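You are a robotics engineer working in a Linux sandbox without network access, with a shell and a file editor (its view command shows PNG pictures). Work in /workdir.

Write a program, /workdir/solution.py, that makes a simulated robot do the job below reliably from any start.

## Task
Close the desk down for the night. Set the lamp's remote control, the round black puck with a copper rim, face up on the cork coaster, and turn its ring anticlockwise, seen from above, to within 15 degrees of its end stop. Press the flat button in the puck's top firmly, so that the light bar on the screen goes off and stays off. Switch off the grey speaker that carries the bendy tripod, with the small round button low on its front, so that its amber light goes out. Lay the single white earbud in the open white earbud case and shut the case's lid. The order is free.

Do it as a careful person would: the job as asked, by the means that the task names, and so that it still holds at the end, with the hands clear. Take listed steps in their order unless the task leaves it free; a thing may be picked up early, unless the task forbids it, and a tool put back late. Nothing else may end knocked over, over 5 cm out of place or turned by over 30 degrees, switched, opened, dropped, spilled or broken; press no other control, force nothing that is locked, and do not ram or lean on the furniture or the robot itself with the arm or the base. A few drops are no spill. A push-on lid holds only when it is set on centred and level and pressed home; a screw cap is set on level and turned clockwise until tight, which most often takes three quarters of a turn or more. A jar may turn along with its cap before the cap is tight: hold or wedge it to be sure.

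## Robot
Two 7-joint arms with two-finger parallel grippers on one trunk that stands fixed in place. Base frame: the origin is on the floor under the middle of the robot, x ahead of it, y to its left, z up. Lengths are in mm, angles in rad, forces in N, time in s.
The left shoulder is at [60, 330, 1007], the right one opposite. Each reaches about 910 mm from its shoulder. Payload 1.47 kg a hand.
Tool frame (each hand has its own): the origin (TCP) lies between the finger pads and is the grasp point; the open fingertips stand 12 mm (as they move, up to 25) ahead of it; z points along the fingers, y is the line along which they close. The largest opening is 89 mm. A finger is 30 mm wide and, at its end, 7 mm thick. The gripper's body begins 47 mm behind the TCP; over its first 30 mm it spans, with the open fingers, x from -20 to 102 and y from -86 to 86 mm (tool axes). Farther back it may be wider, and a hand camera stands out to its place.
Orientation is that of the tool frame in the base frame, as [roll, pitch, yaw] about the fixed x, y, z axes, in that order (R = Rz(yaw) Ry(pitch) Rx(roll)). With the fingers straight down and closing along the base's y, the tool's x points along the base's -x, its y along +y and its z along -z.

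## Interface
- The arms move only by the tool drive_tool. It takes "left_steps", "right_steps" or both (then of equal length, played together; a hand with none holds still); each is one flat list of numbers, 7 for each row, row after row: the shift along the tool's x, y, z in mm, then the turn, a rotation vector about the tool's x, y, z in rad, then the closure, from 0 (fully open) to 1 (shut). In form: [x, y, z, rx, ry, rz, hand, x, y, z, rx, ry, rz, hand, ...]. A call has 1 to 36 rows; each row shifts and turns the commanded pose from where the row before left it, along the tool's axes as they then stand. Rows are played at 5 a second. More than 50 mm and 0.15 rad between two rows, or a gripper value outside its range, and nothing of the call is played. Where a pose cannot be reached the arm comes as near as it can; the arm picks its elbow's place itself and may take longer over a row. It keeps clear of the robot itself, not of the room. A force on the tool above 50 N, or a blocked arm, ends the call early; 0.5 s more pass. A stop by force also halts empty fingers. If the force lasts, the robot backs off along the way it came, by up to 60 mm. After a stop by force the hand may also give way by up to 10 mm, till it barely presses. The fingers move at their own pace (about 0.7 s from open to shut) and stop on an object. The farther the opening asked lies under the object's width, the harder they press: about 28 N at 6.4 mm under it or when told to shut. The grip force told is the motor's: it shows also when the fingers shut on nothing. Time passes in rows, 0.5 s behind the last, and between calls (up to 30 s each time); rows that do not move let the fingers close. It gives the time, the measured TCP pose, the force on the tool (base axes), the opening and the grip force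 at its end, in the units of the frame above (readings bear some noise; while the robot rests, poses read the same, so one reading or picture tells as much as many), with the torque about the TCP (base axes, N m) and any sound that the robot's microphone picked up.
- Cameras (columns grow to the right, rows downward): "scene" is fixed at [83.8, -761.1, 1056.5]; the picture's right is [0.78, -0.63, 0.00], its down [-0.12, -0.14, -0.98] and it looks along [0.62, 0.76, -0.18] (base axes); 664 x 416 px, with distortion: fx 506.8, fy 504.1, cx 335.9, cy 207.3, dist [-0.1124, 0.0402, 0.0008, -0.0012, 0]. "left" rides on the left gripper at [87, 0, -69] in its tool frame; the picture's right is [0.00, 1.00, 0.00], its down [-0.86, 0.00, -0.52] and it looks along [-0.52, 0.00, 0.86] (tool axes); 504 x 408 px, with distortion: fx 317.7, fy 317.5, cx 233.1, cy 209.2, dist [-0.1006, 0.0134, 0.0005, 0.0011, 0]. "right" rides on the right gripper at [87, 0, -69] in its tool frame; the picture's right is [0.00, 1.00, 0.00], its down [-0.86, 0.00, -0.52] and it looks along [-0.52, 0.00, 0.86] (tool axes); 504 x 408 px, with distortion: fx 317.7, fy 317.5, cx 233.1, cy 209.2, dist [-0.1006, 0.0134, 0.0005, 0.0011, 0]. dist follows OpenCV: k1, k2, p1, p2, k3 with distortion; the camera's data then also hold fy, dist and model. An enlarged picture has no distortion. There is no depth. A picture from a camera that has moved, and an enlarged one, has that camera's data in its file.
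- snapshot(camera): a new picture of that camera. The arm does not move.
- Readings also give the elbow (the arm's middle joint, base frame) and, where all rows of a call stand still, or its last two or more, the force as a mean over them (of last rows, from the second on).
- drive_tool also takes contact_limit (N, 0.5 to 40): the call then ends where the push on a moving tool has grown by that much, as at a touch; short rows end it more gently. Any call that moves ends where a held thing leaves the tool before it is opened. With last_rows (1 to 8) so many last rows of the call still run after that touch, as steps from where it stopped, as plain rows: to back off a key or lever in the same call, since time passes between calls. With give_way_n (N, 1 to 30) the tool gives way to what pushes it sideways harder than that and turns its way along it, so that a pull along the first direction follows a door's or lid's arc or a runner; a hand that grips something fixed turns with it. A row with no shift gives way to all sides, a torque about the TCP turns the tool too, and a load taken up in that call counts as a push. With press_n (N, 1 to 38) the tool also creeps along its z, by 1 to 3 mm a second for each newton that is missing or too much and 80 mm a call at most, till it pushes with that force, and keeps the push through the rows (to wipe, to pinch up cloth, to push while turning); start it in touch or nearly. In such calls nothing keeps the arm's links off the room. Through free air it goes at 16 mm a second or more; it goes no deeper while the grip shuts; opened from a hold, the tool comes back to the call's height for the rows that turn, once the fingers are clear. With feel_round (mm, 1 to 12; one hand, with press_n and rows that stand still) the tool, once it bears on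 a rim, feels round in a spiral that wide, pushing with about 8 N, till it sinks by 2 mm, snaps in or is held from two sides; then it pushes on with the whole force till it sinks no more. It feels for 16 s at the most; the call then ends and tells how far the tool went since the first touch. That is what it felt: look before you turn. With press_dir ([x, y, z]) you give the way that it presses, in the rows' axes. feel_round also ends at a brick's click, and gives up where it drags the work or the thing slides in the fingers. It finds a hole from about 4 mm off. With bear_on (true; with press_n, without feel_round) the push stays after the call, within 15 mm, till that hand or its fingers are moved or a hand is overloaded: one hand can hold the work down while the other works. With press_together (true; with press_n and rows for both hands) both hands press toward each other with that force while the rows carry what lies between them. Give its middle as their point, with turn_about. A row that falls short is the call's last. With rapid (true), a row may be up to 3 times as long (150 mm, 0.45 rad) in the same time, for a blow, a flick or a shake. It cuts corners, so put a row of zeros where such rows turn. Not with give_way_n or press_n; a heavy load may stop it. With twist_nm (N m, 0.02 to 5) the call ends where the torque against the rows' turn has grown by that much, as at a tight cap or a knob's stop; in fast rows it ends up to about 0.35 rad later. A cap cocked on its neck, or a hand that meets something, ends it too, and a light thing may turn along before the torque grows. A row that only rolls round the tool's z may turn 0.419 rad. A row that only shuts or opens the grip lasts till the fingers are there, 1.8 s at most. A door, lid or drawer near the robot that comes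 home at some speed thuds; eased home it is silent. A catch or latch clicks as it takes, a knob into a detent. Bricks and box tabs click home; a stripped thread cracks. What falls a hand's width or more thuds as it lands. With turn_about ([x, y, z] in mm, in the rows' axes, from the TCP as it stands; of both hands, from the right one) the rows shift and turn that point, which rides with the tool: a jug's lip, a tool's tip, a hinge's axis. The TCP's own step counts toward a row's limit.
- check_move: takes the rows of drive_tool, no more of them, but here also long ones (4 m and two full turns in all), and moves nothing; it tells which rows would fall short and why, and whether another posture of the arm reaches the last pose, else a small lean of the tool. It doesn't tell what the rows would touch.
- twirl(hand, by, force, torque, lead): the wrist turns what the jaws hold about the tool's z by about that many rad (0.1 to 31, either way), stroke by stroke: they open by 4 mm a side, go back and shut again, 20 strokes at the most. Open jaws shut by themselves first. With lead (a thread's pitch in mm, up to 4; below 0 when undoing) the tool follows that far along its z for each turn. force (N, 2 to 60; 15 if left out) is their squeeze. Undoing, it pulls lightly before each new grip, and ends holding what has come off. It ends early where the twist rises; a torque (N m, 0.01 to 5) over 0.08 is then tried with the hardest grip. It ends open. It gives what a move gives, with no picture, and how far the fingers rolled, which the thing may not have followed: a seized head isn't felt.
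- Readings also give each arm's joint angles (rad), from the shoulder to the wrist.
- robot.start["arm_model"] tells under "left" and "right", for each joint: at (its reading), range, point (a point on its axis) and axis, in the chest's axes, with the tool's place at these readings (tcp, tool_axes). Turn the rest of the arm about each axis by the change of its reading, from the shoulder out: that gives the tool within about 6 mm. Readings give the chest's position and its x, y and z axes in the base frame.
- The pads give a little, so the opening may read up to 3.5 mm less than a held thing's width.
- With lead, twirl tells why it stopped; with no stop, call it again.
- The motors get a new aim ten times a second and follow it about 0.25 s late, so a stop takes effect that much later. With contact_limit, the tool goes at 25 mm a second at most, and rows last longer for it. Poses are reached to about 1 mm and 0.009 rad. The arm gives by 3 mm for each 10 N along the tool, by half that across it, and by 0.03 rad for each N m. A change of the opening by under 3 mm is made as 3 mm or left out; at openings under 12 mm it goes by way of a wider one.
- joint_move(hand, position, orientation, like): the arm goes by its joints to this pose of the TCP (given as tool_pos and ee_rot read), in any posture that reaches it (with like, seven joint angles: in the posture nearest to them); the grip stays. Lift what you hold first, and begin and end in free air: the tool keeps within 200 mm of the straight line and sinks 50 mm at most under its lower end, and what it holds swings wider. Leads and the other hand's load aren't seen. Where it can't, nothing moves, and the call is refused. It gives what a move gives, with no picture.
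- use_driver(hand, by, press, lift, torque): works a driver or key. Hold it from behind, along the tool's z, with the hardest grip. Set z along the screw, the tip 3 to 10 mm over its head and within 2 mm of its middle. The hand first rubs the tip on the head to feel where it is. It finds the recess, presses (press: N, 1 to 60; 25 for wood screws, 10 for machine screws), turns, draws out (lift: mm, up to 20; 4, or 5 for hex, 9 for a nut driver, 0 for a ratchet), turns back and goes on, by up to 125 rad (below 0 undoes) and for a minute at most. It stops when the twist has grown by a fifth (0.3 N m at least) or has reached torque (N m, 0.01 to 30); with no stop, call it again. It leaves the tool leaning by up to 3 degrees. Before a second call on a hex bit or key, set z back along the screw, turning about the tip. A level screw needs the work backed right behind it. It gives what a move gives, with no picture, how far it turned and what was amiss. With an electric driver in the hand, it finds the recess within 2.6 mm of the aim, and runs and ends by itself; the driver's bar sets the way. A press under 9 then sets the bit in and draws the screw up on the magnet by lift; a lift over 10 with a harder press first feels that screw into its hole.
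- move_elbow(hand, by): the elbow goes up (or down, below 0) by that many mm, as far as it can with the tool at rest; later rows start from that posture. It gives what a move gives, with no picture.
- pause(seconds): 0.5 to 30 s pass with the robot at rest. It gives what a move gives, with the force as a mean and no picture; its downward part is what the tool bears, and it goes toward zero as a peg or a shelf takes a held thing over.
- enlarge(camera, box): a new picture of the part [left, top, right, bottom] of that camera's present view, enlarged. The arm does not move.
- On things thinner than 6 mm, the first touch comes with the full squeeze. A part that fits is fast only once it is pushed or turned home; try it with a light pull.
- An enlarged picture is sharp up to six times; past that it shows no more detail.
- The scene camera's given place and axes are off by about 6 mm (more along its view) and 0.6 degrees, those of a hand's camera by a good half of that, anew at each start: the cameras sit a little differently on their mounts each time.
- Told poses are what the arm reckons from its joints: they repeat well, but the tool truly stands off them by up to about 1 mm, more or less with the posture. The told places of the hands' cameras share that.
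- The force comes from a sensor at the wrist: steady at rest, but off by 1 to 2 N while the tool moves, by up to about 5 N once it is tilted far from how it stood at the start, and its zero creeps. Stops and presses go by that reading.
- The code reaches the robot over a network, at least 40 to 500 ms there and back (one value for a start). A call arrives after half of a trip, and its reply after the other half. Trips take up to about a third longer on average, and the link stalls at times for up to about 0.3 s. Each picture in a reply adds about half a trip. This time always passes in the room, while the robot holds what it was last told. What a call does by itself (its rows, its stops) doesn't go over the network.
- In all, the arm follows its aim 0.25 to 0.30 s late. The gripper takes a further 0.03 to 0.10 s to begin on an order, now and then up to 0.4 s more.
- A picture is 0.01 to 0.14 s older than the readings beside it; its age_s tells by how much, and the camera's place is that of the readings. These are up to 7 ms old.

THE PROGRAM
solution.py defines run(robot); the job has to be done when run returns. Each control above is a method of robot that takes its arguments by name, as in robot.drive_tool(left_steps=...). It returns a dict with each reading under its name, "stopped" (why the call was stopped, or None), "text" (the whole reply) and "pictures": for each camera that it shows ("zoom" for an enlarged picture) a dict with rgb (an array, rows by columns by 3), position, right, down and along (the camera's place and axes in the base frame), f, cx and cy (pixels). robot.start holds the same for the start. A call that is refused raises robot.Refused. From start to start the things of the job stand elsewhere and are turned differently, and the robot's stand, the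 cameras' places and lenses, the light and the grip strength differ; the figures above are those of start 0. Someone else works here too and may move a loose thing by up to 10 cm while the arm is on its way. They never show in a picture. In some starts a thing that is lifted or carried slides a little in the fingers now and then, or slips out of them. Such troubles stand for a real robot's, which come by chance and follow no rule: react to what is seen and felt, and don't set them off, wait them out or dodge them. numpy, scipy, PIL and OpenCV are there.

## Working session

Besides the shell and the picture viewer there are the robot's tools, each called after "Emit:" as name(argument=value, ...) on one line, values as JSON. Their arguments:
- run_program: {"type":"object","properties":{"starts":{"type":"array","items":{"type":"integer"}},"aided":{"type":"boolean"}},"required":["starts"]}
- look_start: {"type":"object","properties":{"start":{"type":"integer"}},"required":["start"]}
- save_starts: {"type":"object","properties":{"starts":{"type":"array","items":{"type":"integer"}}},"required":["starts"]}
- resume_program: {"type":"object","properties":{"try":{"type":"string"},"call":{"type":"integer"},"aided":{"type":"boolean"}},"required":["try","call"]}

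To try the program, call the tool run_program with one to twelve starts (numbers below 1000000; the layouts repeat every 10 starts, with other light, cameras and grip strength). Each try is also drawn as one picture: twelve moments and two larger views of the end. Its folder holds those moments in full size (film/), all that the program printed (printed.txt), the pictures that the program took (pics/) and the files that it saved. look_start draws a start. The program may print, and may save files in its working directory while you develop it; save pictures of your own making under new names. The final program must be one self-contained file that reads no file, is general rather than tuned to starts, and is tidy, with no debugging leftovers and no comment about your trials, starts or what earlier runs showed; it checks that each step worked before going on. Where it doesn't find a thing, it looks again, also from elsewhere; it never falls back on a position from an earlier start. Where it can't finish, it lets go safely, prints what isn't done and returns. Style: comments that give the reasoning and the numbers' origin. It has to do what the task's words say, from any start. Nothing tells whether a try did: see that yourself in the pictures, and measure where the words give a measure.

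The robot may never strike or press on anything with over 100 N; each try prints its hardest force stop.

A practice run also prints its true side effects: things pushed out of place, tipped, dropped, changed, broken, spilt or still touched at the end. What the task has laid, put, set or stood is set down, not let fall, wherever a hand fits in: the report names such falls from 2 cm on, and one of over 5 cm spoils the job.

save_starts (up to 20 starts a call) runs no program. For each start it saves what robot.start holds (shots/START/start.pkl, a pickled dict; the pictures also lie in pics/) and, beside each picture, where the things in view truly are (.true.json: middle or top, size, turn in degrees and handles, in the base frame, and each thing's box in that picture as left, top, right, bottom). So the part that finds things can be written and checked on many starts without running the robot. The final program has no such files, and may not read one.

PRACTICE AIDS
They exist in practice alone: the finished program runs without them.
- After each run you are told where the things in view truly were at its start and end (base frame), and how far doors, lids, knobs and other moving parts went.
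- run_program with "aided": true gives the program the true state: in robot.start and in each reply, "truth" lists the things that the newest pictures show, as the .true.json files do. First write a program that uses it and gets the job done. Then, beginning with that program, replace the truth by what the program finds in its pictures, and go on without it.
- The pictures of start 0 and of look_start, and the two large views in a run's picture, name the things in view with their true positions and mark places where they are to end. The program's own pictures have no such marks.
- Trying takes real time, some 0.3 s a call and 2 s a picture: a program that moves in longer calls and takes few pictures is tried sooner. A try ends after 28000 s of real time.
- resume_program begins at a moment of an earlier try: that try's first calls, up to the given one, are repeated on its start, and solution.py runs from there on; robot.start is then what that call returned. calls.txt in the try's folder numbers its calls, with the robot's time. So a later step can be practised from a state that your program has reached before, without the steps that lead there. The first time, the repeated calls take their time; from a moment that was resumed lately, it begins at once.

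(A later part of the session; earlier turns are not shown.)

```bash
cd /workdir; ls; ls tmp runs; cat tmp/base.py; echo ------; cat solution.py | tail -120
```

```text
pics
runs
shots
solution.py
start0
tmp
runs:
002_start0
003_start0
004_start0
005_start0
006_start0
007_start0
008_start0
009_start0
010_start0
011_start0
012_start0
013_start20
013_start21
013_start22
013_start23
013_start24
013_start25
013_start26
013_start27
013_start28
013_start29

tmp:
base.py
m.png
m_left.png
m_right.png
m_scene.png
mont.py
t.py
tab.py
import numpy as np, cv2, pickle
from scipy.spatial.transform import Rotation as Rot
def Rz(a): return Rot.from_euler('z',a).as_matrix()
def down(heading, lean=0.0):
    # heading: direction (rad) in which the camera looks; lean>0 tips the fingers that way
    R0=np.diag([-1.,1,-1])
    return Rz(heading)@Rot.from_euler('y',-lean).as_matrix()@R0
class Arm:
    def __init__(s,robot):
        s.r=robot; s.last=robot.start; s.grip={'left':0.,'right':0.}; s.truth={}
        s.note(robot.start)
    def note(s,r):
        if 'left_tool_pos' in r or 'right_tool_pos' in r:
            s.last={**s.last,**r}
        t=r.get('truth') or []
        if isinstance(t,dict): t=t.get('things',t)
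        for x in t: s.truth[x['name']]=x
        return r
    def pose(s,h):
        return np.array(s.last[h+'_tool_pos'],float),Rot.from_euler('xyz',s.last[h+'_ee_rot']).as_matrix()
    def rows(s,h,p,R,g,step=40,turn=0.13):
        p0,R0=s.pose(h)
        if R is None: R=R0
        rv=Rot.from_matrix(R0.T@R).as_rotvec()
        n=max(1,int(np.ceil(max(np.linalg.norm(p-p0)/step,np.linalg.norm(rv)/turn))))
        out=[]
        for k in range(n):
            Rk=R0@Rot.from_rotvec(rv*k/n).as_matrix()
            out.append([*(Rk.T@(p-p0)/n),*(rv/n),g])
        return out
    def drive(s,h,rows,**k):
        r=s.note(s.r.drive_tool(**{h+'_steps':[float(v) for x in rows for v in x]},**k))
        print(h,'->',r.get(h+'_tool_pos'),r.get(h+'_ee_rot'),'F',r.get(h+'_contact_force'),'T',r.get(h+'_wrist_torque'),'w',r.get(h+'_width'),r.get(h+'_grasp_force'),'stop',r['stopped'],'t',r.get('t'))
        return r
    def move(s,h,p,R=None,g=None,step=40,turn=0.13,**k):
        if g is not None: s.grip[h]=g
        rows=s.rows(h,np.array(p,float),R,s.grip[h],step,turn)
        for i in range(0,len(rows),36):
            r=s.drive(h,rows[i:i+36],**k)
        return r
    def look_pose(s,target,dist,R):
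        cam=np.array([87,0,-69.]); al=np.array([-0.516,0,0.8565])
        return np.array(target,float)-R@(cam+al*dist)
def proj(pic,P):
    d=np.array(P,float)-pic['position']
    x,y,z=d@pic['right'],d@pic['down'],d@pic['along']
    x/=z;y/=z
    k=pic.get('dist',[0,0,0,0,0]); r2=x*x+y*y; q=1+k[0]*r2+k[1]*r2*r2
    return pic['cx']+pic['f']*x*q, pic['cy']+pic.get('fy',pic['f'])*y*q
def zoom(a,cam,pic,P,half):
    u,v=proj(pic,P)
    return a.r.enlarge(camera=cam,box=[int(max(0,u-half)),int(max(0,v-half)),int(min(pic['rgb'].shape[1],u+half)),int(min(pic['rgb'].shape[0],v+half))])
def snap(a,cam):
    return a.note(a.r.snapshot(camera=cam))['pictures'][cam]
def tip(w):
    s=(w/2-9.4)/54.7
    return 12+54.7*np.sqrt(1-s*s)-42
def turn_to(a,h,p,head,g=None):
    # heading taken literally (not wrapped), in steps
    p0,R0=a.pose(h)
    h0=getattr(a,'head',0.)
    n=int(np.ceil(abs(head-h0)/2.0)) or 1
    for k in range(1,n+1):
        a.move(h,p0+(np.array(p,float)-p0)*k/n,down(h0+(head-h0)*k/n),g)
    a.head=head
def show(a,*names):
    for n in names:
        x=a.truth.get(n,{}); print('   ',n,{k:x[k] for k in('centre','yaw','tilt','now') if k in x})
def extra(r):
    print('   TXT',[l for l in r['text'].split('\n') if not l.startswith(('left_','right_','chest','t:'))])
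def ori(head,tilt=0.,tdir=0.):
    ax=np.array([np.sin(tdir),-np.cos(tdir),0])
    return Rot.from_rotvec(ax*tilt).as_matrix()@down(head)
def J(a): print('    J',a.last['right_joint angles'],a.last['right_elbow'])
from scipy.optimize import least_squares
class Kin:
    def __init__(s,start,h='right'):
        m=start['arm_model'][h]; s.m={k:np.array(v) for k,v in m.items()}
        s.o=np.array(start['chest position'])
    def fk(s,q):
        m=s.m; R=np.eye(3); t=np.zeros(3); pts=[]
        for i in range(7):
            pts.append(R@m['point'][i]+t+s.o)
            Ri=Rot.from_rotvec(m['axis'][i]/np.linalg.norm(m['axis'][i])*(q[i]-m['at'][i])).as_matrix()
            t=t+R@(m['point'][i]-Ri@m['point'][i]); R=R@Ri
        return R@m['tcp']+t+s.o, R@m['tool_axes'].T, np.array(pts)
    def ik(s,p,R):
        lo,hi=s.m['range'].T; best=None
        sh=s.m['point'][0]+s.o; az=np.arctan2(p[1]-sh[1],p[0]-sh[0])
        def res(q):
            pp,RR,_=s.fk(q)
            return np.r_[(pp-p)/2,Rot.from_matrix(RR.T@R).as_rotvec()*200,q[2]*1.0,q[4]*0.3,3*np.maximum(0,q-hi+0.4),3*np.maximum(0,lo+0.4-q)]
        az*=s.m['axis'][0][2]
        for q7 in (-2,0,2):
            r=least_squares(res,[az,0.4,0,1.6,0,0.8,q7],bounds=(lo,hi))
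            if best is None or r.cost<best.cost: best=r
        return best.x,best.cost
def jmove(a,p,R,h='right'):
    q,c=Kin(a.r.start,h).ik(np.array(p,float),R)
    r=a.note(a.r.joint_move(hand=h,position=[float(v) for v in p],orientation=[float(v) for v in Rot.from_matrix(R).as_euler('xyz')],like=[float(v) for v in q]))
    print('JM',np.round(q,2),round(c,2),'->',r[h+'_joint angles'],r[h+'_tool_pos'],r['t'],r['stopped'])
    return r
------
        for k in range(n):
            Rk=R0@Rot.from_rotvec(rv*k/n).as_matrix()
            out.append([*(Rk.T@(p-p0)/n),*(rv/n),g])
        return out
    def drive(s,h,rows,**k):
        r=s.note(s.r.drive_tool(**{h+'_steps':[float(v) for x in rows for v in x]},**k))

        return r
    def move(s,h,p,R=None,g=None,step=40,turn=0.13,**k):
        if g is not None: s.grip[h]=g
        rows=s.rows(h,np.array(p,float),R,s.grip[h],step,turn)
        for i in range(0,len(rows),36):
            r=s.drive(h,rows[i:i+36],**k)
        return r
    def look_pose(s,target,dist,R):
        cam=np.array([87,0,-69.]); al=np.array([-0.516,0,0.8565])
        return np.array(target,float)-R@(cam+al*dist)
def proj(pic,P):
    d=np.array(P,float)-pic['position']
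    x,y,z=d@pic['right'],d@pic['down'],d@pic['along']
    x/=z;y/=z
    k=pic.get('dist',[0,0,0,0,0]); r2=x*x+y*y; q=1+k[0]*r2+k[1]*r2*r2
    return pic['cx']+pic['f']*x*q, pic['cy']+pic.get('fy',pic['f'])*y*q
def zoom(a,cam,pic,P,half):
    u,v=proj(pic,P)
    return a.r.enlarge(camera=cam,box=[int(max(0,u-half)),int(max(0,v-half)),int(min(pic['rgb'].shape[1],u+half)),int(min(pic['rgb'].shape[0],v+half))])
def snap(a,cam):
    return a.note(a.r.snapshot(camera=cam))['pictures'][cam]
def tip(w):
    s=(w/2-9.4)/54.7
    return 12+54.7*np.sqrt(1-s*s)-42
def turn_to(a,h,p,head,g=None):
    # heading taken literally (not wrapped), in steps
    p0,R0=a.pose(h)
    h0=getattr(a,'head',0.)
    n=int(np.ceil(abs(head-h0)/2.0)) or 1
    for k in range(1,n+1):
        a.move(h,p0+(np.array(p,float)-p0)*k/n,down(h0+(head-h0)*k/n),g)
    a.head=head
def show(a,*names):
    for n in names:
        x=a.truth.get(n,{}); print('   ',n,{k:x[k] for k in('centre','yaw','tilt','now') if k in x})
def extra(r):
    print('   TXT',[l for l in r['text'].split('\n') if not l.startswith(('left_','right_','chest','t:'))])
def ori(head,tilt=0.,tdir=0.):
    ax=np.array([np.sin(tdir),-np.cos(tdir),0])
    return Rot.from_rotvec(ax*tilt).as_matrix()@down(head)
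def J(a): print('    J',a.last['right_joint angles'],a.last['right_elbow'])
from scipy.optimize import least_squares
class Kin:
    def __init__(s,start,h='right'):
        m=start['arm_model'][h]; s.m={k:np.array(v) for k,v in m.items()}
        s.o=np.array(start['chest position'])
    def fk(s,q):
        m=s.m; R=np.eye(3); t=np.zeros(3); pts=[]
        for i in range(7):
            pts.append(R@m['point'][i]+t+s.o)
            Ri=Rot.from_rotvec(m['axis'][i]/np.linalg.norm(m['axis'][i])*(q[i]-m['at'][i])).as_matrix()
            t=t+R@(m['point'][i]-Ri@m['point'][i]); R=R@Ri
        return R@m['tcp']+t+s.o, R@m['tool_axes'].T, np.array(pts)
    def ik(s,p,R):
        lo,hi=s.m['range'].T; best=None
        sh=s.m['point'][0]+s.o; az=np.arctan2(p[1]-sh[1],p[0]-sh[0])
        def res(q):
            pp,RR,_=s.fk(q)
            return np.r_[(pp-p)/2,Rot.from_matrix(RR.T@R).as_rotvec()*200,q[2]*1.0,q[4]*0.3,3*np.maximum(0,q-hi+0.4),3*np.maximum(0,lo+0.4-q)]
        az*=s.m['axis'][0][2]
        for q7 in (-2,0,2):
            r=least_squares(res,[az,0.4,0,1.6,0,0.8,q7],bounds=(lo,hi))
            if best is None or r.cost<best.cost: best=r
        return best.x,best.cost
def jmove(a,p,R,h='right'):
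    q,c=Kin(a.r.start,h).ik(np.array(p,float),R)
    r=a.note(a.r.joint_move(hand=h,position=[float(v) for v in p],orientation=[float(v) for v in Rot.from_matrix(R).as_euler('xyz')],like=[float(v) for v in q]))

    return r
def run(robot):
    a=Arm(robot); T=a.truth; H='right'; d=np.radians; data={}
    def keep(name,r,cam):
        a.note(r); p=r['pictures'][cam]
        data[name]=dict(pic=p,truth=dict(T),pose=a.pose(H),width=a.last['right_width']); return p
    def S(name,cam=H): return keep(name,robot.snapshot(camera=cam),cam)
    def Z(name,pic,P,mm):
        dist=(np.array(P)-pic['position'])@pic['along']; h=mm*pic['f']/dist
        u,v=proj(pic,P)
        if not(0<u<504 and 0<v<408): return
        keep(name,robot.enlarge(camera=H,box=[int(max(0,u-h*1.235)),int(max(0,v-h)),int(min(504,u+h*1.235)),int(min(408,v+h))]),'zoom')
    C=lambda n:np.array(T[n]['centre'])
    a.move('left',[430,330,1100],g=1.0)
    jmove(a,[520,330,1020],ori(d(270),d(80),0),'left'); S('lamp','left')
    jmove(a,[520,-300,1030],ori(d(180),d(72))); S('wide')
    jmove(a,[500,-330,1020],ori(d(180),d(38))); S('s1')
    a.move(H,[500,-60,1020],ori(d(180),d(38))); S('s2')
    k=C('coaster'); m=np.array([k[0]+40,k[1]-150,763])
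    for nm,hd in (('c1',100),('c2',260)):
        R=ori(d(hd),d(12)); jmove(a,a.look_pose(m,290,R),R); S(nm)
    R=ori(d(180),d(31))
    for i,(nm,n,mm) in enumerate((('coaster','coaster',70),('puck','lamp button',55),('bud','earbud',35),('case','earbud case',65))):
        p=a.look_pose(C(n),230,R)
        if i==0: jmove(a,p,R)
        else: a.move(H,p,R)
        Z(nm+'_top_z',S(nm+'_top'),C(n),mm)
    b=C('bench speaker power button'); R=ori(d(193),d(80),d(13))
    jmove(a,b-R[:,2]*140,R); a.move(H,b-R[:,2]*140,R,0.57); Z('spk_z',S('spk'),b+[10,35,0],80)
    a.move(H,b-R[:,2]*70,R); Z('spk2_z',S('spk2'),b+[0,0,0],35)
    a.move(H,b-R[:,2]*170,R,0.84)
    def fit(h):
        h=h%360
        return h
    c=C('earbud case'); hd=fit(T['earbud case']['yaw']-90)
    if not 25<hd<325: hd=fit(hd+180); f=np.array([np.cos(d(hd)),np.sin(d(hd)),0]); p=c+[0,0,90]
    else: f=np.array([np.cos(d(hd)),np.sin(d(hd)),0]); p=c+f*55+[0,0,55]
    R=down(d(hd)); jmove(a,[p[0],p[1],930],R); a.move(H,p,R); Z('case_h_z',S('case_h'),c+[0,0,10],55)
    a.move(H,[p[0],p[1],930],R,0.68)
    c=C('earbud'); hd=fit(T['earbud']['yaw']-90)
    if not 90<hd<=270: hd=fit(hd+180)
    R=down(d(hd)); jmove(a,[c[0],c[1],930],R); a.move(H,[c[0],c[1],850],R); Z('bud_h_z',S('bud_h'),c,30)
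    a.move(H,[c[0],c[1],900],R,0.0)
    c=C('lamp button'); R=down(d(120)); jmove(a,[c[0],c[1],900],R); a.move(H,[c[0],c[1],860],R); Z('puck_h_z',S('puck_h'),c,50)
    pickle.dump(data,open('data.pkl','wb'))
```

```bash
cd /workdir; ls runs/013_start20 runs/013_start20/pics runs/013_start27; cat tmp/mont.py; python -c "
import pickle
d=pickle.load(open('runs/013_start20/data.pkl','rb'))
for k,v in d.items(): print(k, v['pic']['rgb'].shape, list(v['pic'].keys()) if k in('s1','bud_top_z') else '', round(v['pic']['f']), v['width'])
for k,v in d['puck_h']['truth'].items(): print(k,{a:b for a,b in v.items() if a not in('box','name')})
"
```

```text
runs/013_start20:
calls.txt
data.pkl
film
film.png
pics
printed.txt
solution.py

runs/013_start20/pics:
000_left.json
000_left.png
000_right.json
000_right.png
000_scene.json
000_scene.png
004_left.json
004_left.png
006_right.json
006_right.png
009_right.json
009_right.png
011_right.json
011_right.png
014_right.json
014_right.png
016_right.json
016_right.png
019_right.json
019_right.png
020_zoom.json
020_zoom.png
022_right.json
022_right.png
023_zoom.json
023_zoom.png
026_right.json
026_right.png
027_zoom.json
027_zoom.png
029_right.json
029_right.png
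030_zoom.json
030_zoom.png
034_right.json
034_right.png
035_zoom.json
035_zoom.png
037_right.json
037_right.png
038_zoom.json
038_zoom.png
044_right.json
044_right.png
045_zoom.json
045_zoom.png
050_right.json
050_right.png
051_zoom.json
051_zoom.png
056_right.json
056_right.png
057_zoom.json
057_zoom.png

runs/013_start27:
calls.txt
film
film.png
pics
printed.txt
solution.py
import sys
from PIL import Image
out=sys.argv[1]; n=int(sys.argv[2]); sc=float(sys.argv[3]); fs=sys.argv[4:]
ims=[Image.open(f).convert('RGB') for f in fs]
ims=[i.resize((int(i.width*sc),int(i.height*sc)),Image.LANCZOS) if sc!=1 else i for i in ims]
w=max(i.width for i in ims);h=max(i.height for i in ims)
M=Image.new('RGB',(w*n,h*((len(ims)+n-1)//n)))
for k,i in enumerate(ims): M.paste(i,((k%n)*w,(k//n)*h))
M.save(out)
lamp (408, 504, 3)  318 88.8
wide (408, 504, 3)  318 88.8
s1 (408, 504, 3) ['position', 'right', 'down', 'along', 'f', 'cx', 'cy', 'fy', 'dist', 'model', 'age_s', 'rgb'] 318 88.8
s2 (408, 504, 3)  318 88.8
c1 (408, 504, 3)  318 88.8
c2 (408, 504, 3)  318 88.8
coaster_top (408, 504, 3)  318 88.8
coaster_top_z (408, 504, 3)  655 88.8
puck_top (408, 504, 3)  318 88.8
puck_top_z (408, 504, 3)  840 88.8
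bud_top (408, 504, 3)  318 88.8
bud_top_z (408, 504, 3) ['position', 'right', 'down', 'along', 'f', 'cx', 'cy', 'age_s', 'rgb'] 1326 88.8
case_top (408, 504, 3)  318 88.8
case_top_z (408, 504, 3)  708 88.8
spk (408, 504, 3)  318 38.0
spk_z (408, 504, 3)  572 38.0
spk2 (408, 504, 3)  318 38.0
spk2_z (408, 504, 3)  947 38.0
case_h (408, 504, 3)  318 14.0
case_h_z (408, 504, 3)  389 14.0
bud_h (408, 504, 3)  318 28.5
bud_h_z (408, 504, 3)  1167 28.5
puck_h (408, 504, 3)  318 88.8
puck_h_z (408, 504, 3)  642 88.8
lamp controller {'centre': [560.0, -120.0, 771.0], 'size': [73.0, 73.0, 16.0], 'yaw': -90.0, 'tilt': 0, 'foot_top_z': [763.0, 779.0]}
coaster {'centre': [570.0, 20.0, 766.0], 'size': [100.0, 100.0, 6.0], 'yaw': -90.0, 'tilt': 0, 'foot_top_z': [763.0, 769.0]}
brightness ring {'centre': [560.0, -120.0, 787.0], 'handles': [[560.0, -120.0, 788.0]], 'moves': 'turns', 'axis': [0.0, 0.0, -1.0], 'pivot': [560.0, -120.0, 787.0], 'now': 150.0, 'shut_open': [0.0, 180.0]}
lamp button {'centre': [560.0, -120.0, 794.0], 'handles': [[560.0, -120.0, 796.0]], 'moves': 'slides', 'axis': [0.0, 0.0, -1.0], 'now': -0.0, 'shut_open': [0.0, 2.0]}
bench speaker power button {'centre': [771.0, -368.0, 920.0], 'handles': [[768.0, -367.0, 920.0]], 'moves': 'slides', 'axis': [0.96, -0.29, -0.01], 'now': -0.0, 'shut_open': [0.0, 2.0]}
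earbud {'centre': [533.0, -199.0, 768.0], 'size': [14.0, 29.0, 11.0], 'yaw': 68.0, 'tilt': 0, 'foot_top_z': [763.0, 774.0]}
earbud case {'centre': [628.0, -354.0, 767.0], 'size': [55.0, 43.0, 14.0], 'yaw': 173.0, 'tilt': 0, 'foot_top_z': [760.0, 773.0]}
earbud case lid {'centre': [624.0, -387.0, 795.0], 'handles': [[624.0, -387.0, 816.0]], 'moves': 'turns', 'axis': [0.99, -0.12, 0.0], 'pivot': [625.0, -376.0, 774.0], 'now': 100.0, 'shut_open': [0.0, 105.0]}
paper towel {'centre': [540.0, 177.0, 768.0], 'corners': [[600.0, 225.0, 773.0], [509.0, 246.0, 775.0], [470.0, 132.0, 760.0], [588.0, 108.0, 768.0]], 'top_z': 786.0, 'own_corners': [[470.0, 132.0, 760.0], [490.0, 118.0, 784.0], [588.0, 108.0, 768.0], [569.0, 105.0, 763.0]], 'lies_open': 0.53}
second ctrl key {'centre': [688.0, 44.0, 774.0], 'handles': [[688.0, 44.0, 775.0]], 'moves': 'slides', 'axis': [0.05, 0.01, -1.0], 'now': -0.0, 'shut_open': [0.0, 1.0]}
menu key {'centre': [683.0, 72.0, 774.0], 'handles': [[683.0, 72.0, 775.0]], 'moves': 'slides', 'axis': [0.05, 0.01, -1.0], 'now': -0.0, 'shut_open': [0.0, 1.0]}
left key {'centre': [693.0, 17.0, 774.0], 'handles': [[693.0, 17.0, 775.0]], 'moves': 'slides', 'axis': [0.05, 0.01, -1.0], 'now': -0.0, 'shut_open': [0.0, 1.0]}
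down key {'centre': [697.0, -2.0, 774.0], 'handles': [[697.0, -2.0, 775.0]], 'moves': 'slides', 'axis': [0.05, 0.01, -1.0], 'now': -0.0, 'shut_open': [0.0, 1.0]}
second alt key {'centre': [678.0, 97.0, 774.0], 'handles': [[678.0, 97.0, 775.0]], 'moves': 'slides', 'axis': [0.05, 0.01, -1.0], 'now': -0.0, 'shut_open': [0.0, 1.0]}
right key {'centre': [701.0, -20.0, 774.0], 'handles': [[701.0, -20.0, 775.0]], 'moves': 'slides', 'axis': [0.05, 0.01, -1.0], 'now': -0.0, 'shut_open': [0.0, 1.0]}
second shift key {'centre': [706.0, 55.0, 775.0], 'handles': [[706.0, 55.0, 776.0]], 'moves': 'slides', 'axis': [0.05, 0.01, -1.0], 'now': -0.0, 'shut_open': [0.0, 1.0]}
ctrl key {'centre': [641.0, 283.0, 774.0], 'handles': [[641.0, 283.0, 775.0]], 'moves': 'slides', 'axis': [0.05, 0.01, -1.0], 'now': -0.0, 'shut_open': [0.0, 1.0]}
fn key {'centre': [646.0, 258.0, 774.0], 'handles': [[646.0, 258.0, 775.0]], 'moves': 'slides', 'axis': [0.05, 0.01, -1.0], 'now': -0.0, 'shut_open': [0.0, 1.0]}
shift key {'centre': [662.0, 280.0, 775.0], 'handles': [[662.0, 280.0, 776.0]], 'moves': 'slides', 'axis': [0.05, 0.01, -1.0], 'now': -0.0, 'shut_open': [0.0, 1.0]}
alt key {'centre': [650.0, 235.0, 774.0], 'handles': [[650.0, 235.0, 775.0]], 'moves': 'slides', 'axis': [0.05, 0.01, -1.0], 'now': -0.0, 'shut_open': [0.0, 1.0]}
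z key {'centre': [668.0, 250.0, 775.0], 'handles': [[668.0, 250.0, 776.0]], 'moves': 'slides', 'axis': [0.05, 0.01, -1.0], 'now': -0.0, 'shut_open': [0.0, 1.0]}
caps key {'centre': [681.0, 288.0, 776.0], 'handles': [[681.0, 288.0, 777.0]], 'moves': 'slides', 'axis': [0.05, 0.01, -1.0], 'now': -0.0, 'shut_open': [0.0, 1.0]}
x key {'centre': [671.0, 232.0, 775.0], 'handles': [[671.0, 232.0, 776.0]], 'moves': 'slides', 'axis': [0.05, 0.01, -1.0], 'now': -0.0, 'shut_open': [0.0, 1.0]}
a key {'centre': [686.0, 263.0, 776.0], 'handles': [[686.0, 263.0, 777.0]], 'moves': 'slides', 'axis': [0.05, 0.01, -1.0], 'now': -0.0, 'shut_open': [0.0, 1.0]}
tab key {'centre': [700.0, 295.0, 777.0], 'handles': [[700.0, 295.0, 778.0]], 'moves': 'slides', 'axis': [0.05, 0.01, -1.0], 'now': -0.0, 'shut_open': [0.0, 1.0]}
keypad stop key {'centre': [713.0, -80.0, 774.0], 'handles': [[712.0, -80.0, 775.0]], 'moves': 'slides', 'axis': [0.05, 0.01, -1.0], 'now': -0.0, 'shut_open': [0.0, 1.0]}
keypad enter key {'centre': [726.0, -96.0, 774.0], 'handles': [[726.0, -96.0, 775.0]], 'moves': 'slides', 'axis': [0.05, 0.01, -1.0], 'now': -0.0, 'shut_open': [0.0, 1.0]}
keypad zero key {'centre': [707.0, -52.0, 774.0], 'handles': [[707.0, -52.0, 775.0]], 'moves': 'slides', 'axis': [0.05, 0.01, -1.0], 'now': -0.0, 'shut_open': [0.0, 1.0]}
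keypad three key {'centre': [732.0, -76.0, 775.0], 'handles': [[732.0, -76.0, 776.0]], 'moves': 'slides', 'axis': [0.05, 0.01, -1.0], 'now': -0.0, 'shut_open': [0.0, 1.0]}
usb charger {'centre': [788.0, -195.0, 778.0], 'size': [76.0, 65.0, 40.0], 'yaw': -146.0, 'tilt': 49, 'foot_top_z': [740.0, 816.0]}
keypad two key {'centre': [729.0, -57.0, 775.0], 'handles': [[729.0, -57.0, 776.0]], 'moves': 'slides', 'axis': [0.05, 0.01, -1.0], 'now': -0.0, 'shut_open': [0.0, 1.0]}
keypad equals key {'centre': [756.0, -90.0, 776.0], 'handles': [[756.0, -90.0, 777.0]], 'moves': 'slides', 'axis': [0.05, 0.01, -1.0], 'now': -0.0, 'shut_open': [0.0, 1.0]}
keypad six key {'centre': [752.0, -72.0, 776.0], 'handles': [[752.0, -72.0, 777.0]], 'moves': 'slides', 'axis': [0.05, 0.01, -1.0], 'now': -0.0, 'shut_open': [0.0, 1.0]}
keypad one key {'centre': [725.0, -39.0, 775.0], 'handles': [[725.0, -39.0, 776.0]], 'moves': 'slides', 'axis': [0.05, 0.01, -1.0], 'now': -0.0, 'shut_open': [0.0, 1.0]}
slash key {'centre': [701.0, 85.0, 775.0], 'handles': [[700.0, 85.0, 776.0]], 'moves': 'slides', 'axis': [0.05, 0.01, -1.0], 'now': -0.0, 'shut_open': [0.0, 1.0]}
charging cable {'centre': [550.0, -393.0, 713.0], 'corners': [[929.0, -88.0, 835.0], [928.0, -87.0, 839.0], [415.0, -840.0, 763.0], [415.0, -840.0, 763.0]], 'top_z': 839.0}
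spare thin lead {'centre': [801.0, -332.0, 780.0], 'corners': [[854.0, -382.0, 774.0], [863.0, -326.0, 798.0], [756.0, -308.0, 766.0], [723.0, -387.0, 761.0]], 'top_z': 806.0}
stylus box lid {'centre': [823.0, -333.0, 795.0], 'handles': [[807.0, -317.0, 795.0]], 'moves': 'turns', 'axis': [0.72, 0.69, 0.0], 'pivot': [839.0, -350.0, 794.0], 'now': -0.0, 'shut_open': [0.0, 150.0]}
stylus box {'centre': [823.0, -333.0, 783.0], 'size': [122.0, 46.0, 22.0], 'yaw': -136.0, 'tilt': 1, 'foot_top_z': [772.0, 795.0]}
bench speaker {'centre': [877.0, -339.0, 1035.0], 'size': [182.0, 194.0, 279.0], 'yaw': -107.0, 'tilt': 1, 'foot_top_z': [895.0, 1176.0]}
bench speaker stand {'centre': [866.0, -334.0, 828.0], 'size': [172.0, 190.0, 136.0], 'yaw': -107.0, 'tilt': 1, 'foot_top_z': [759.0, 897.0]}
```

```bash
cd /workdir; python tmp/mont.py tmp/m.png 3 1 runs/013_start20/pics/{006,009,011,014,016,004}_*.png; python tmp/mont.py tmp/m2.png 4 0.8 runs/013_start2{0,1,2,3,4,5,6,7,8,9}/pics/009_right.png
```

```text
(no output)
```

View /workdir/tmp/m.png

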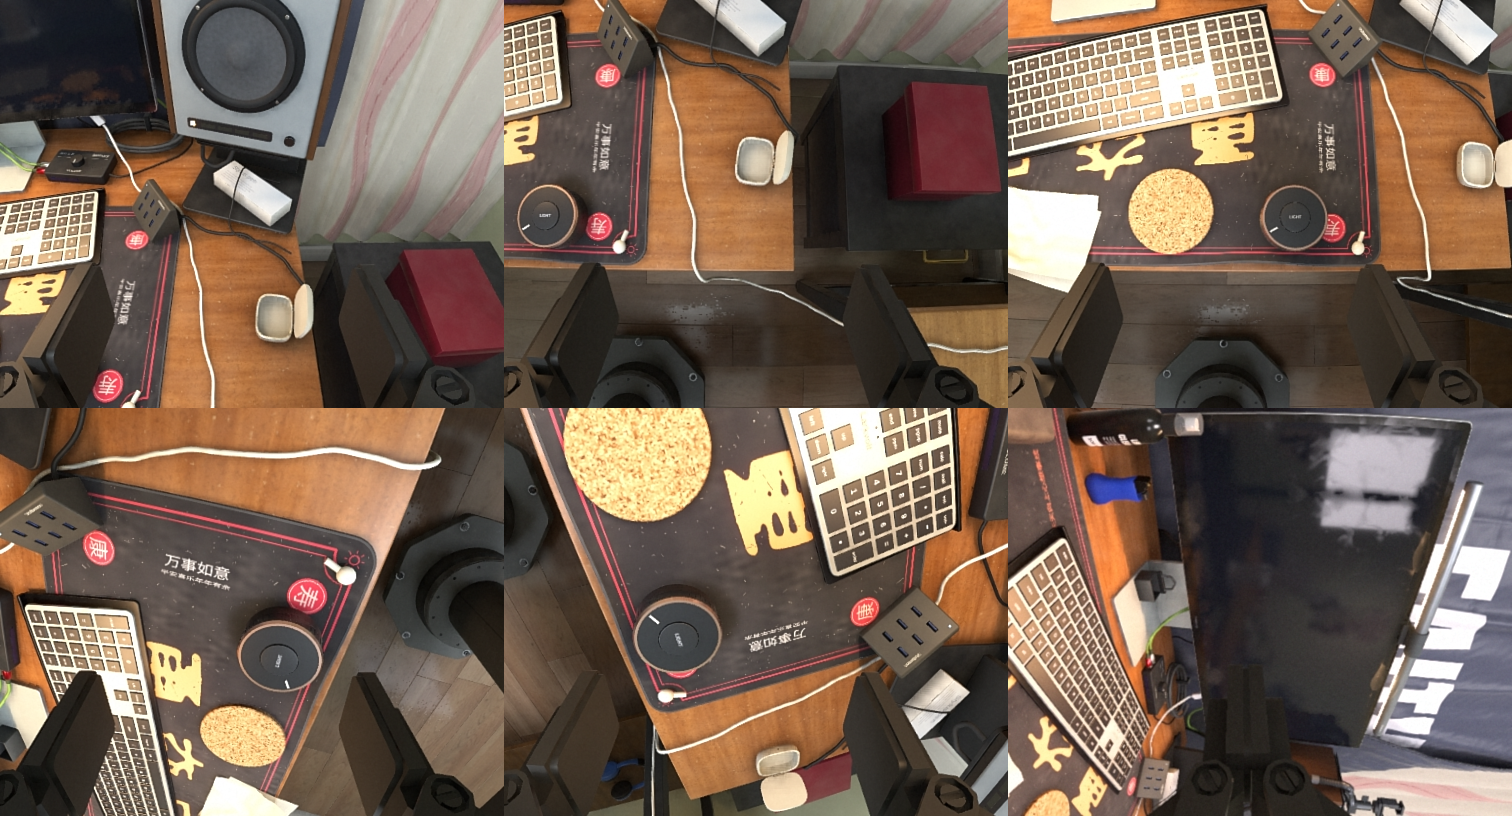

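View /workdir/tmp/m2.png

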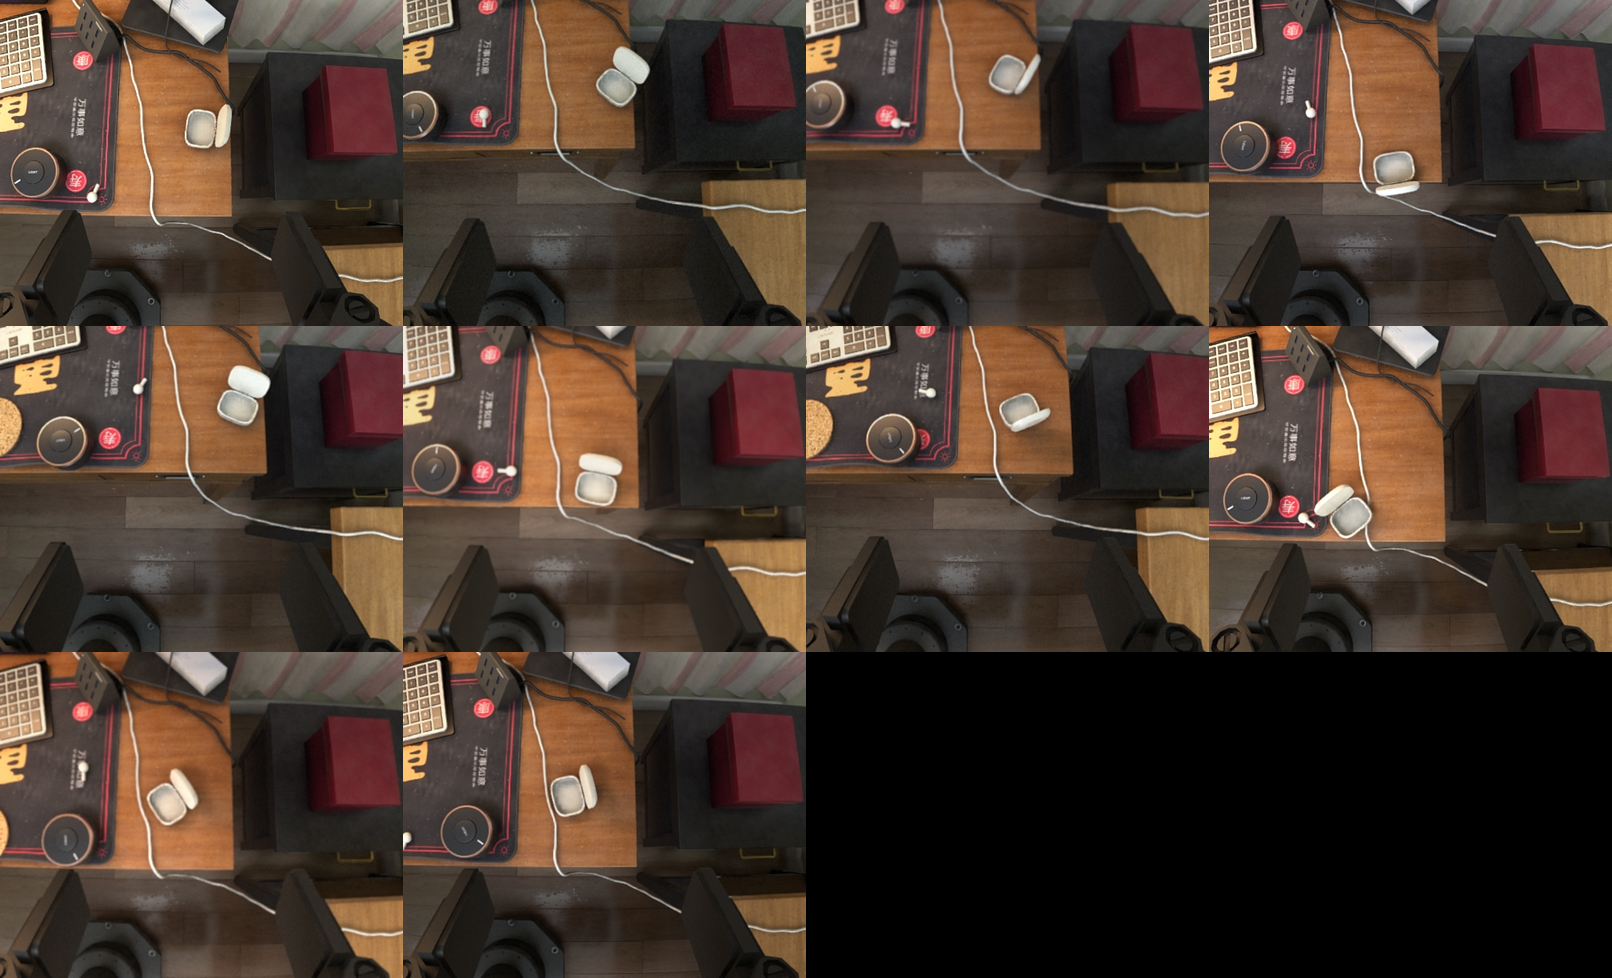

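```bash
cd /workdir; cat > tmp/ds.py <<'E'
import pickle, json, glob, os, numpy as np
from PIL import Image
def load(s):
    f=f'/workdir/runs/013_start{s}/data.pkl'
    if os.path.exists(f): return pickle.load(open(f,'rb'))
    names=['lamp','wide','s1','s2','c1','c2','coaster_top','coaster_top_z','puck_top','puck_top_z','bud_top','bud_top_z','case_top','case_top_z','spk','spk_z','spk2','spk2_z','case_h','case_h_z','bud_h','bud_h_z']
    fs=[f for f in sorted(glob.glob(f'/workdir/runs/013_start{s}/pics/*.png')) if not os.path.basename(f).startswith('000')]
    tr={}
    for j in glob.glob(f'/workdir/shots/{s%10}/pics/*.true.json')+glob.glob(f'/workdir/shots/{s%10+10}/pics/*.true.json'):
        t=json.load(open(j)); t=t.get('things',t) if isinstance(t,dict) else t
        for x in t: tr[x['name']]=x
    out={}
    for n,f in zip(names,fs):
        p=json.load(open(f[:-4]+'.json')); p['rgb']=np.array(Image.open(f).convert('RGB'))
        out[n]=dict(pic=p,truth=tr,pose=None,width=None)
    return out
def mont(ims,n,out='/workdir/tmp/m.png',sc=1):
    ims=[Image.fromarray(np.ascontiguousarray(i)).convert('RGB') for i in ims]
    ims=[i.resize((int(i.width*sc),int(i.height*sc)),Image.LANCZOS) if sc!=1 else i for i in ims]
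    w=max(i.width for i in ims);h=max(i.height for i in ims)
    M=Image.new('RGB',(w*n,h*((len(ims)+n-1)//n)))
    for k,i in enumerate(ims): M.paste(i,((k%n)*w,(k//n)*h))
    M.save(out)
E
cat runs/013_start27/pics/009_right.json; python -c "
import sys; sys.path.insert(0,'tmp')
from ds import *
D={s:load(s) for s in range(20,30)}
print(D[27].keys())
mont([D[s][k]['pic']['rgb'] for k in ('case_top_z','bud_top_z') for s in D],5,'tmp/m.png',0.62)
mont([D[s][k]['pic']['rgb'] for k in ('puck_top_z','spk_z') for s in D],5,'tmp/m2.png',0.62)
"
```

```text
{"position": [526.0, -330.2, 1128.6], "right": [-0.0025, -1.0, -0.0029], "down": [-0.9928, 0.0029, -0.1197], "along": [0.1197, 0.0027, -0.9929], "f": 317.7, "cx": 233.1, "cy": 209.2, "fy": 317.5, "dist": [-0.1006, 0.0134, 0.0005, 0.0011, 0], "model": "radial", "age_s": 0.032}dict_keys(['lamp', 'wide', 's1', 's2', 'c1', 'c2', 'coaster_top', 'coaster_top_z', 'puck_top', 'puck_top_z', 'bud_top', 'bud_top_z', 'case_top', 'case_top_z', 'spk', 'spk_z', 'spk2', 'spk2_z'])
```

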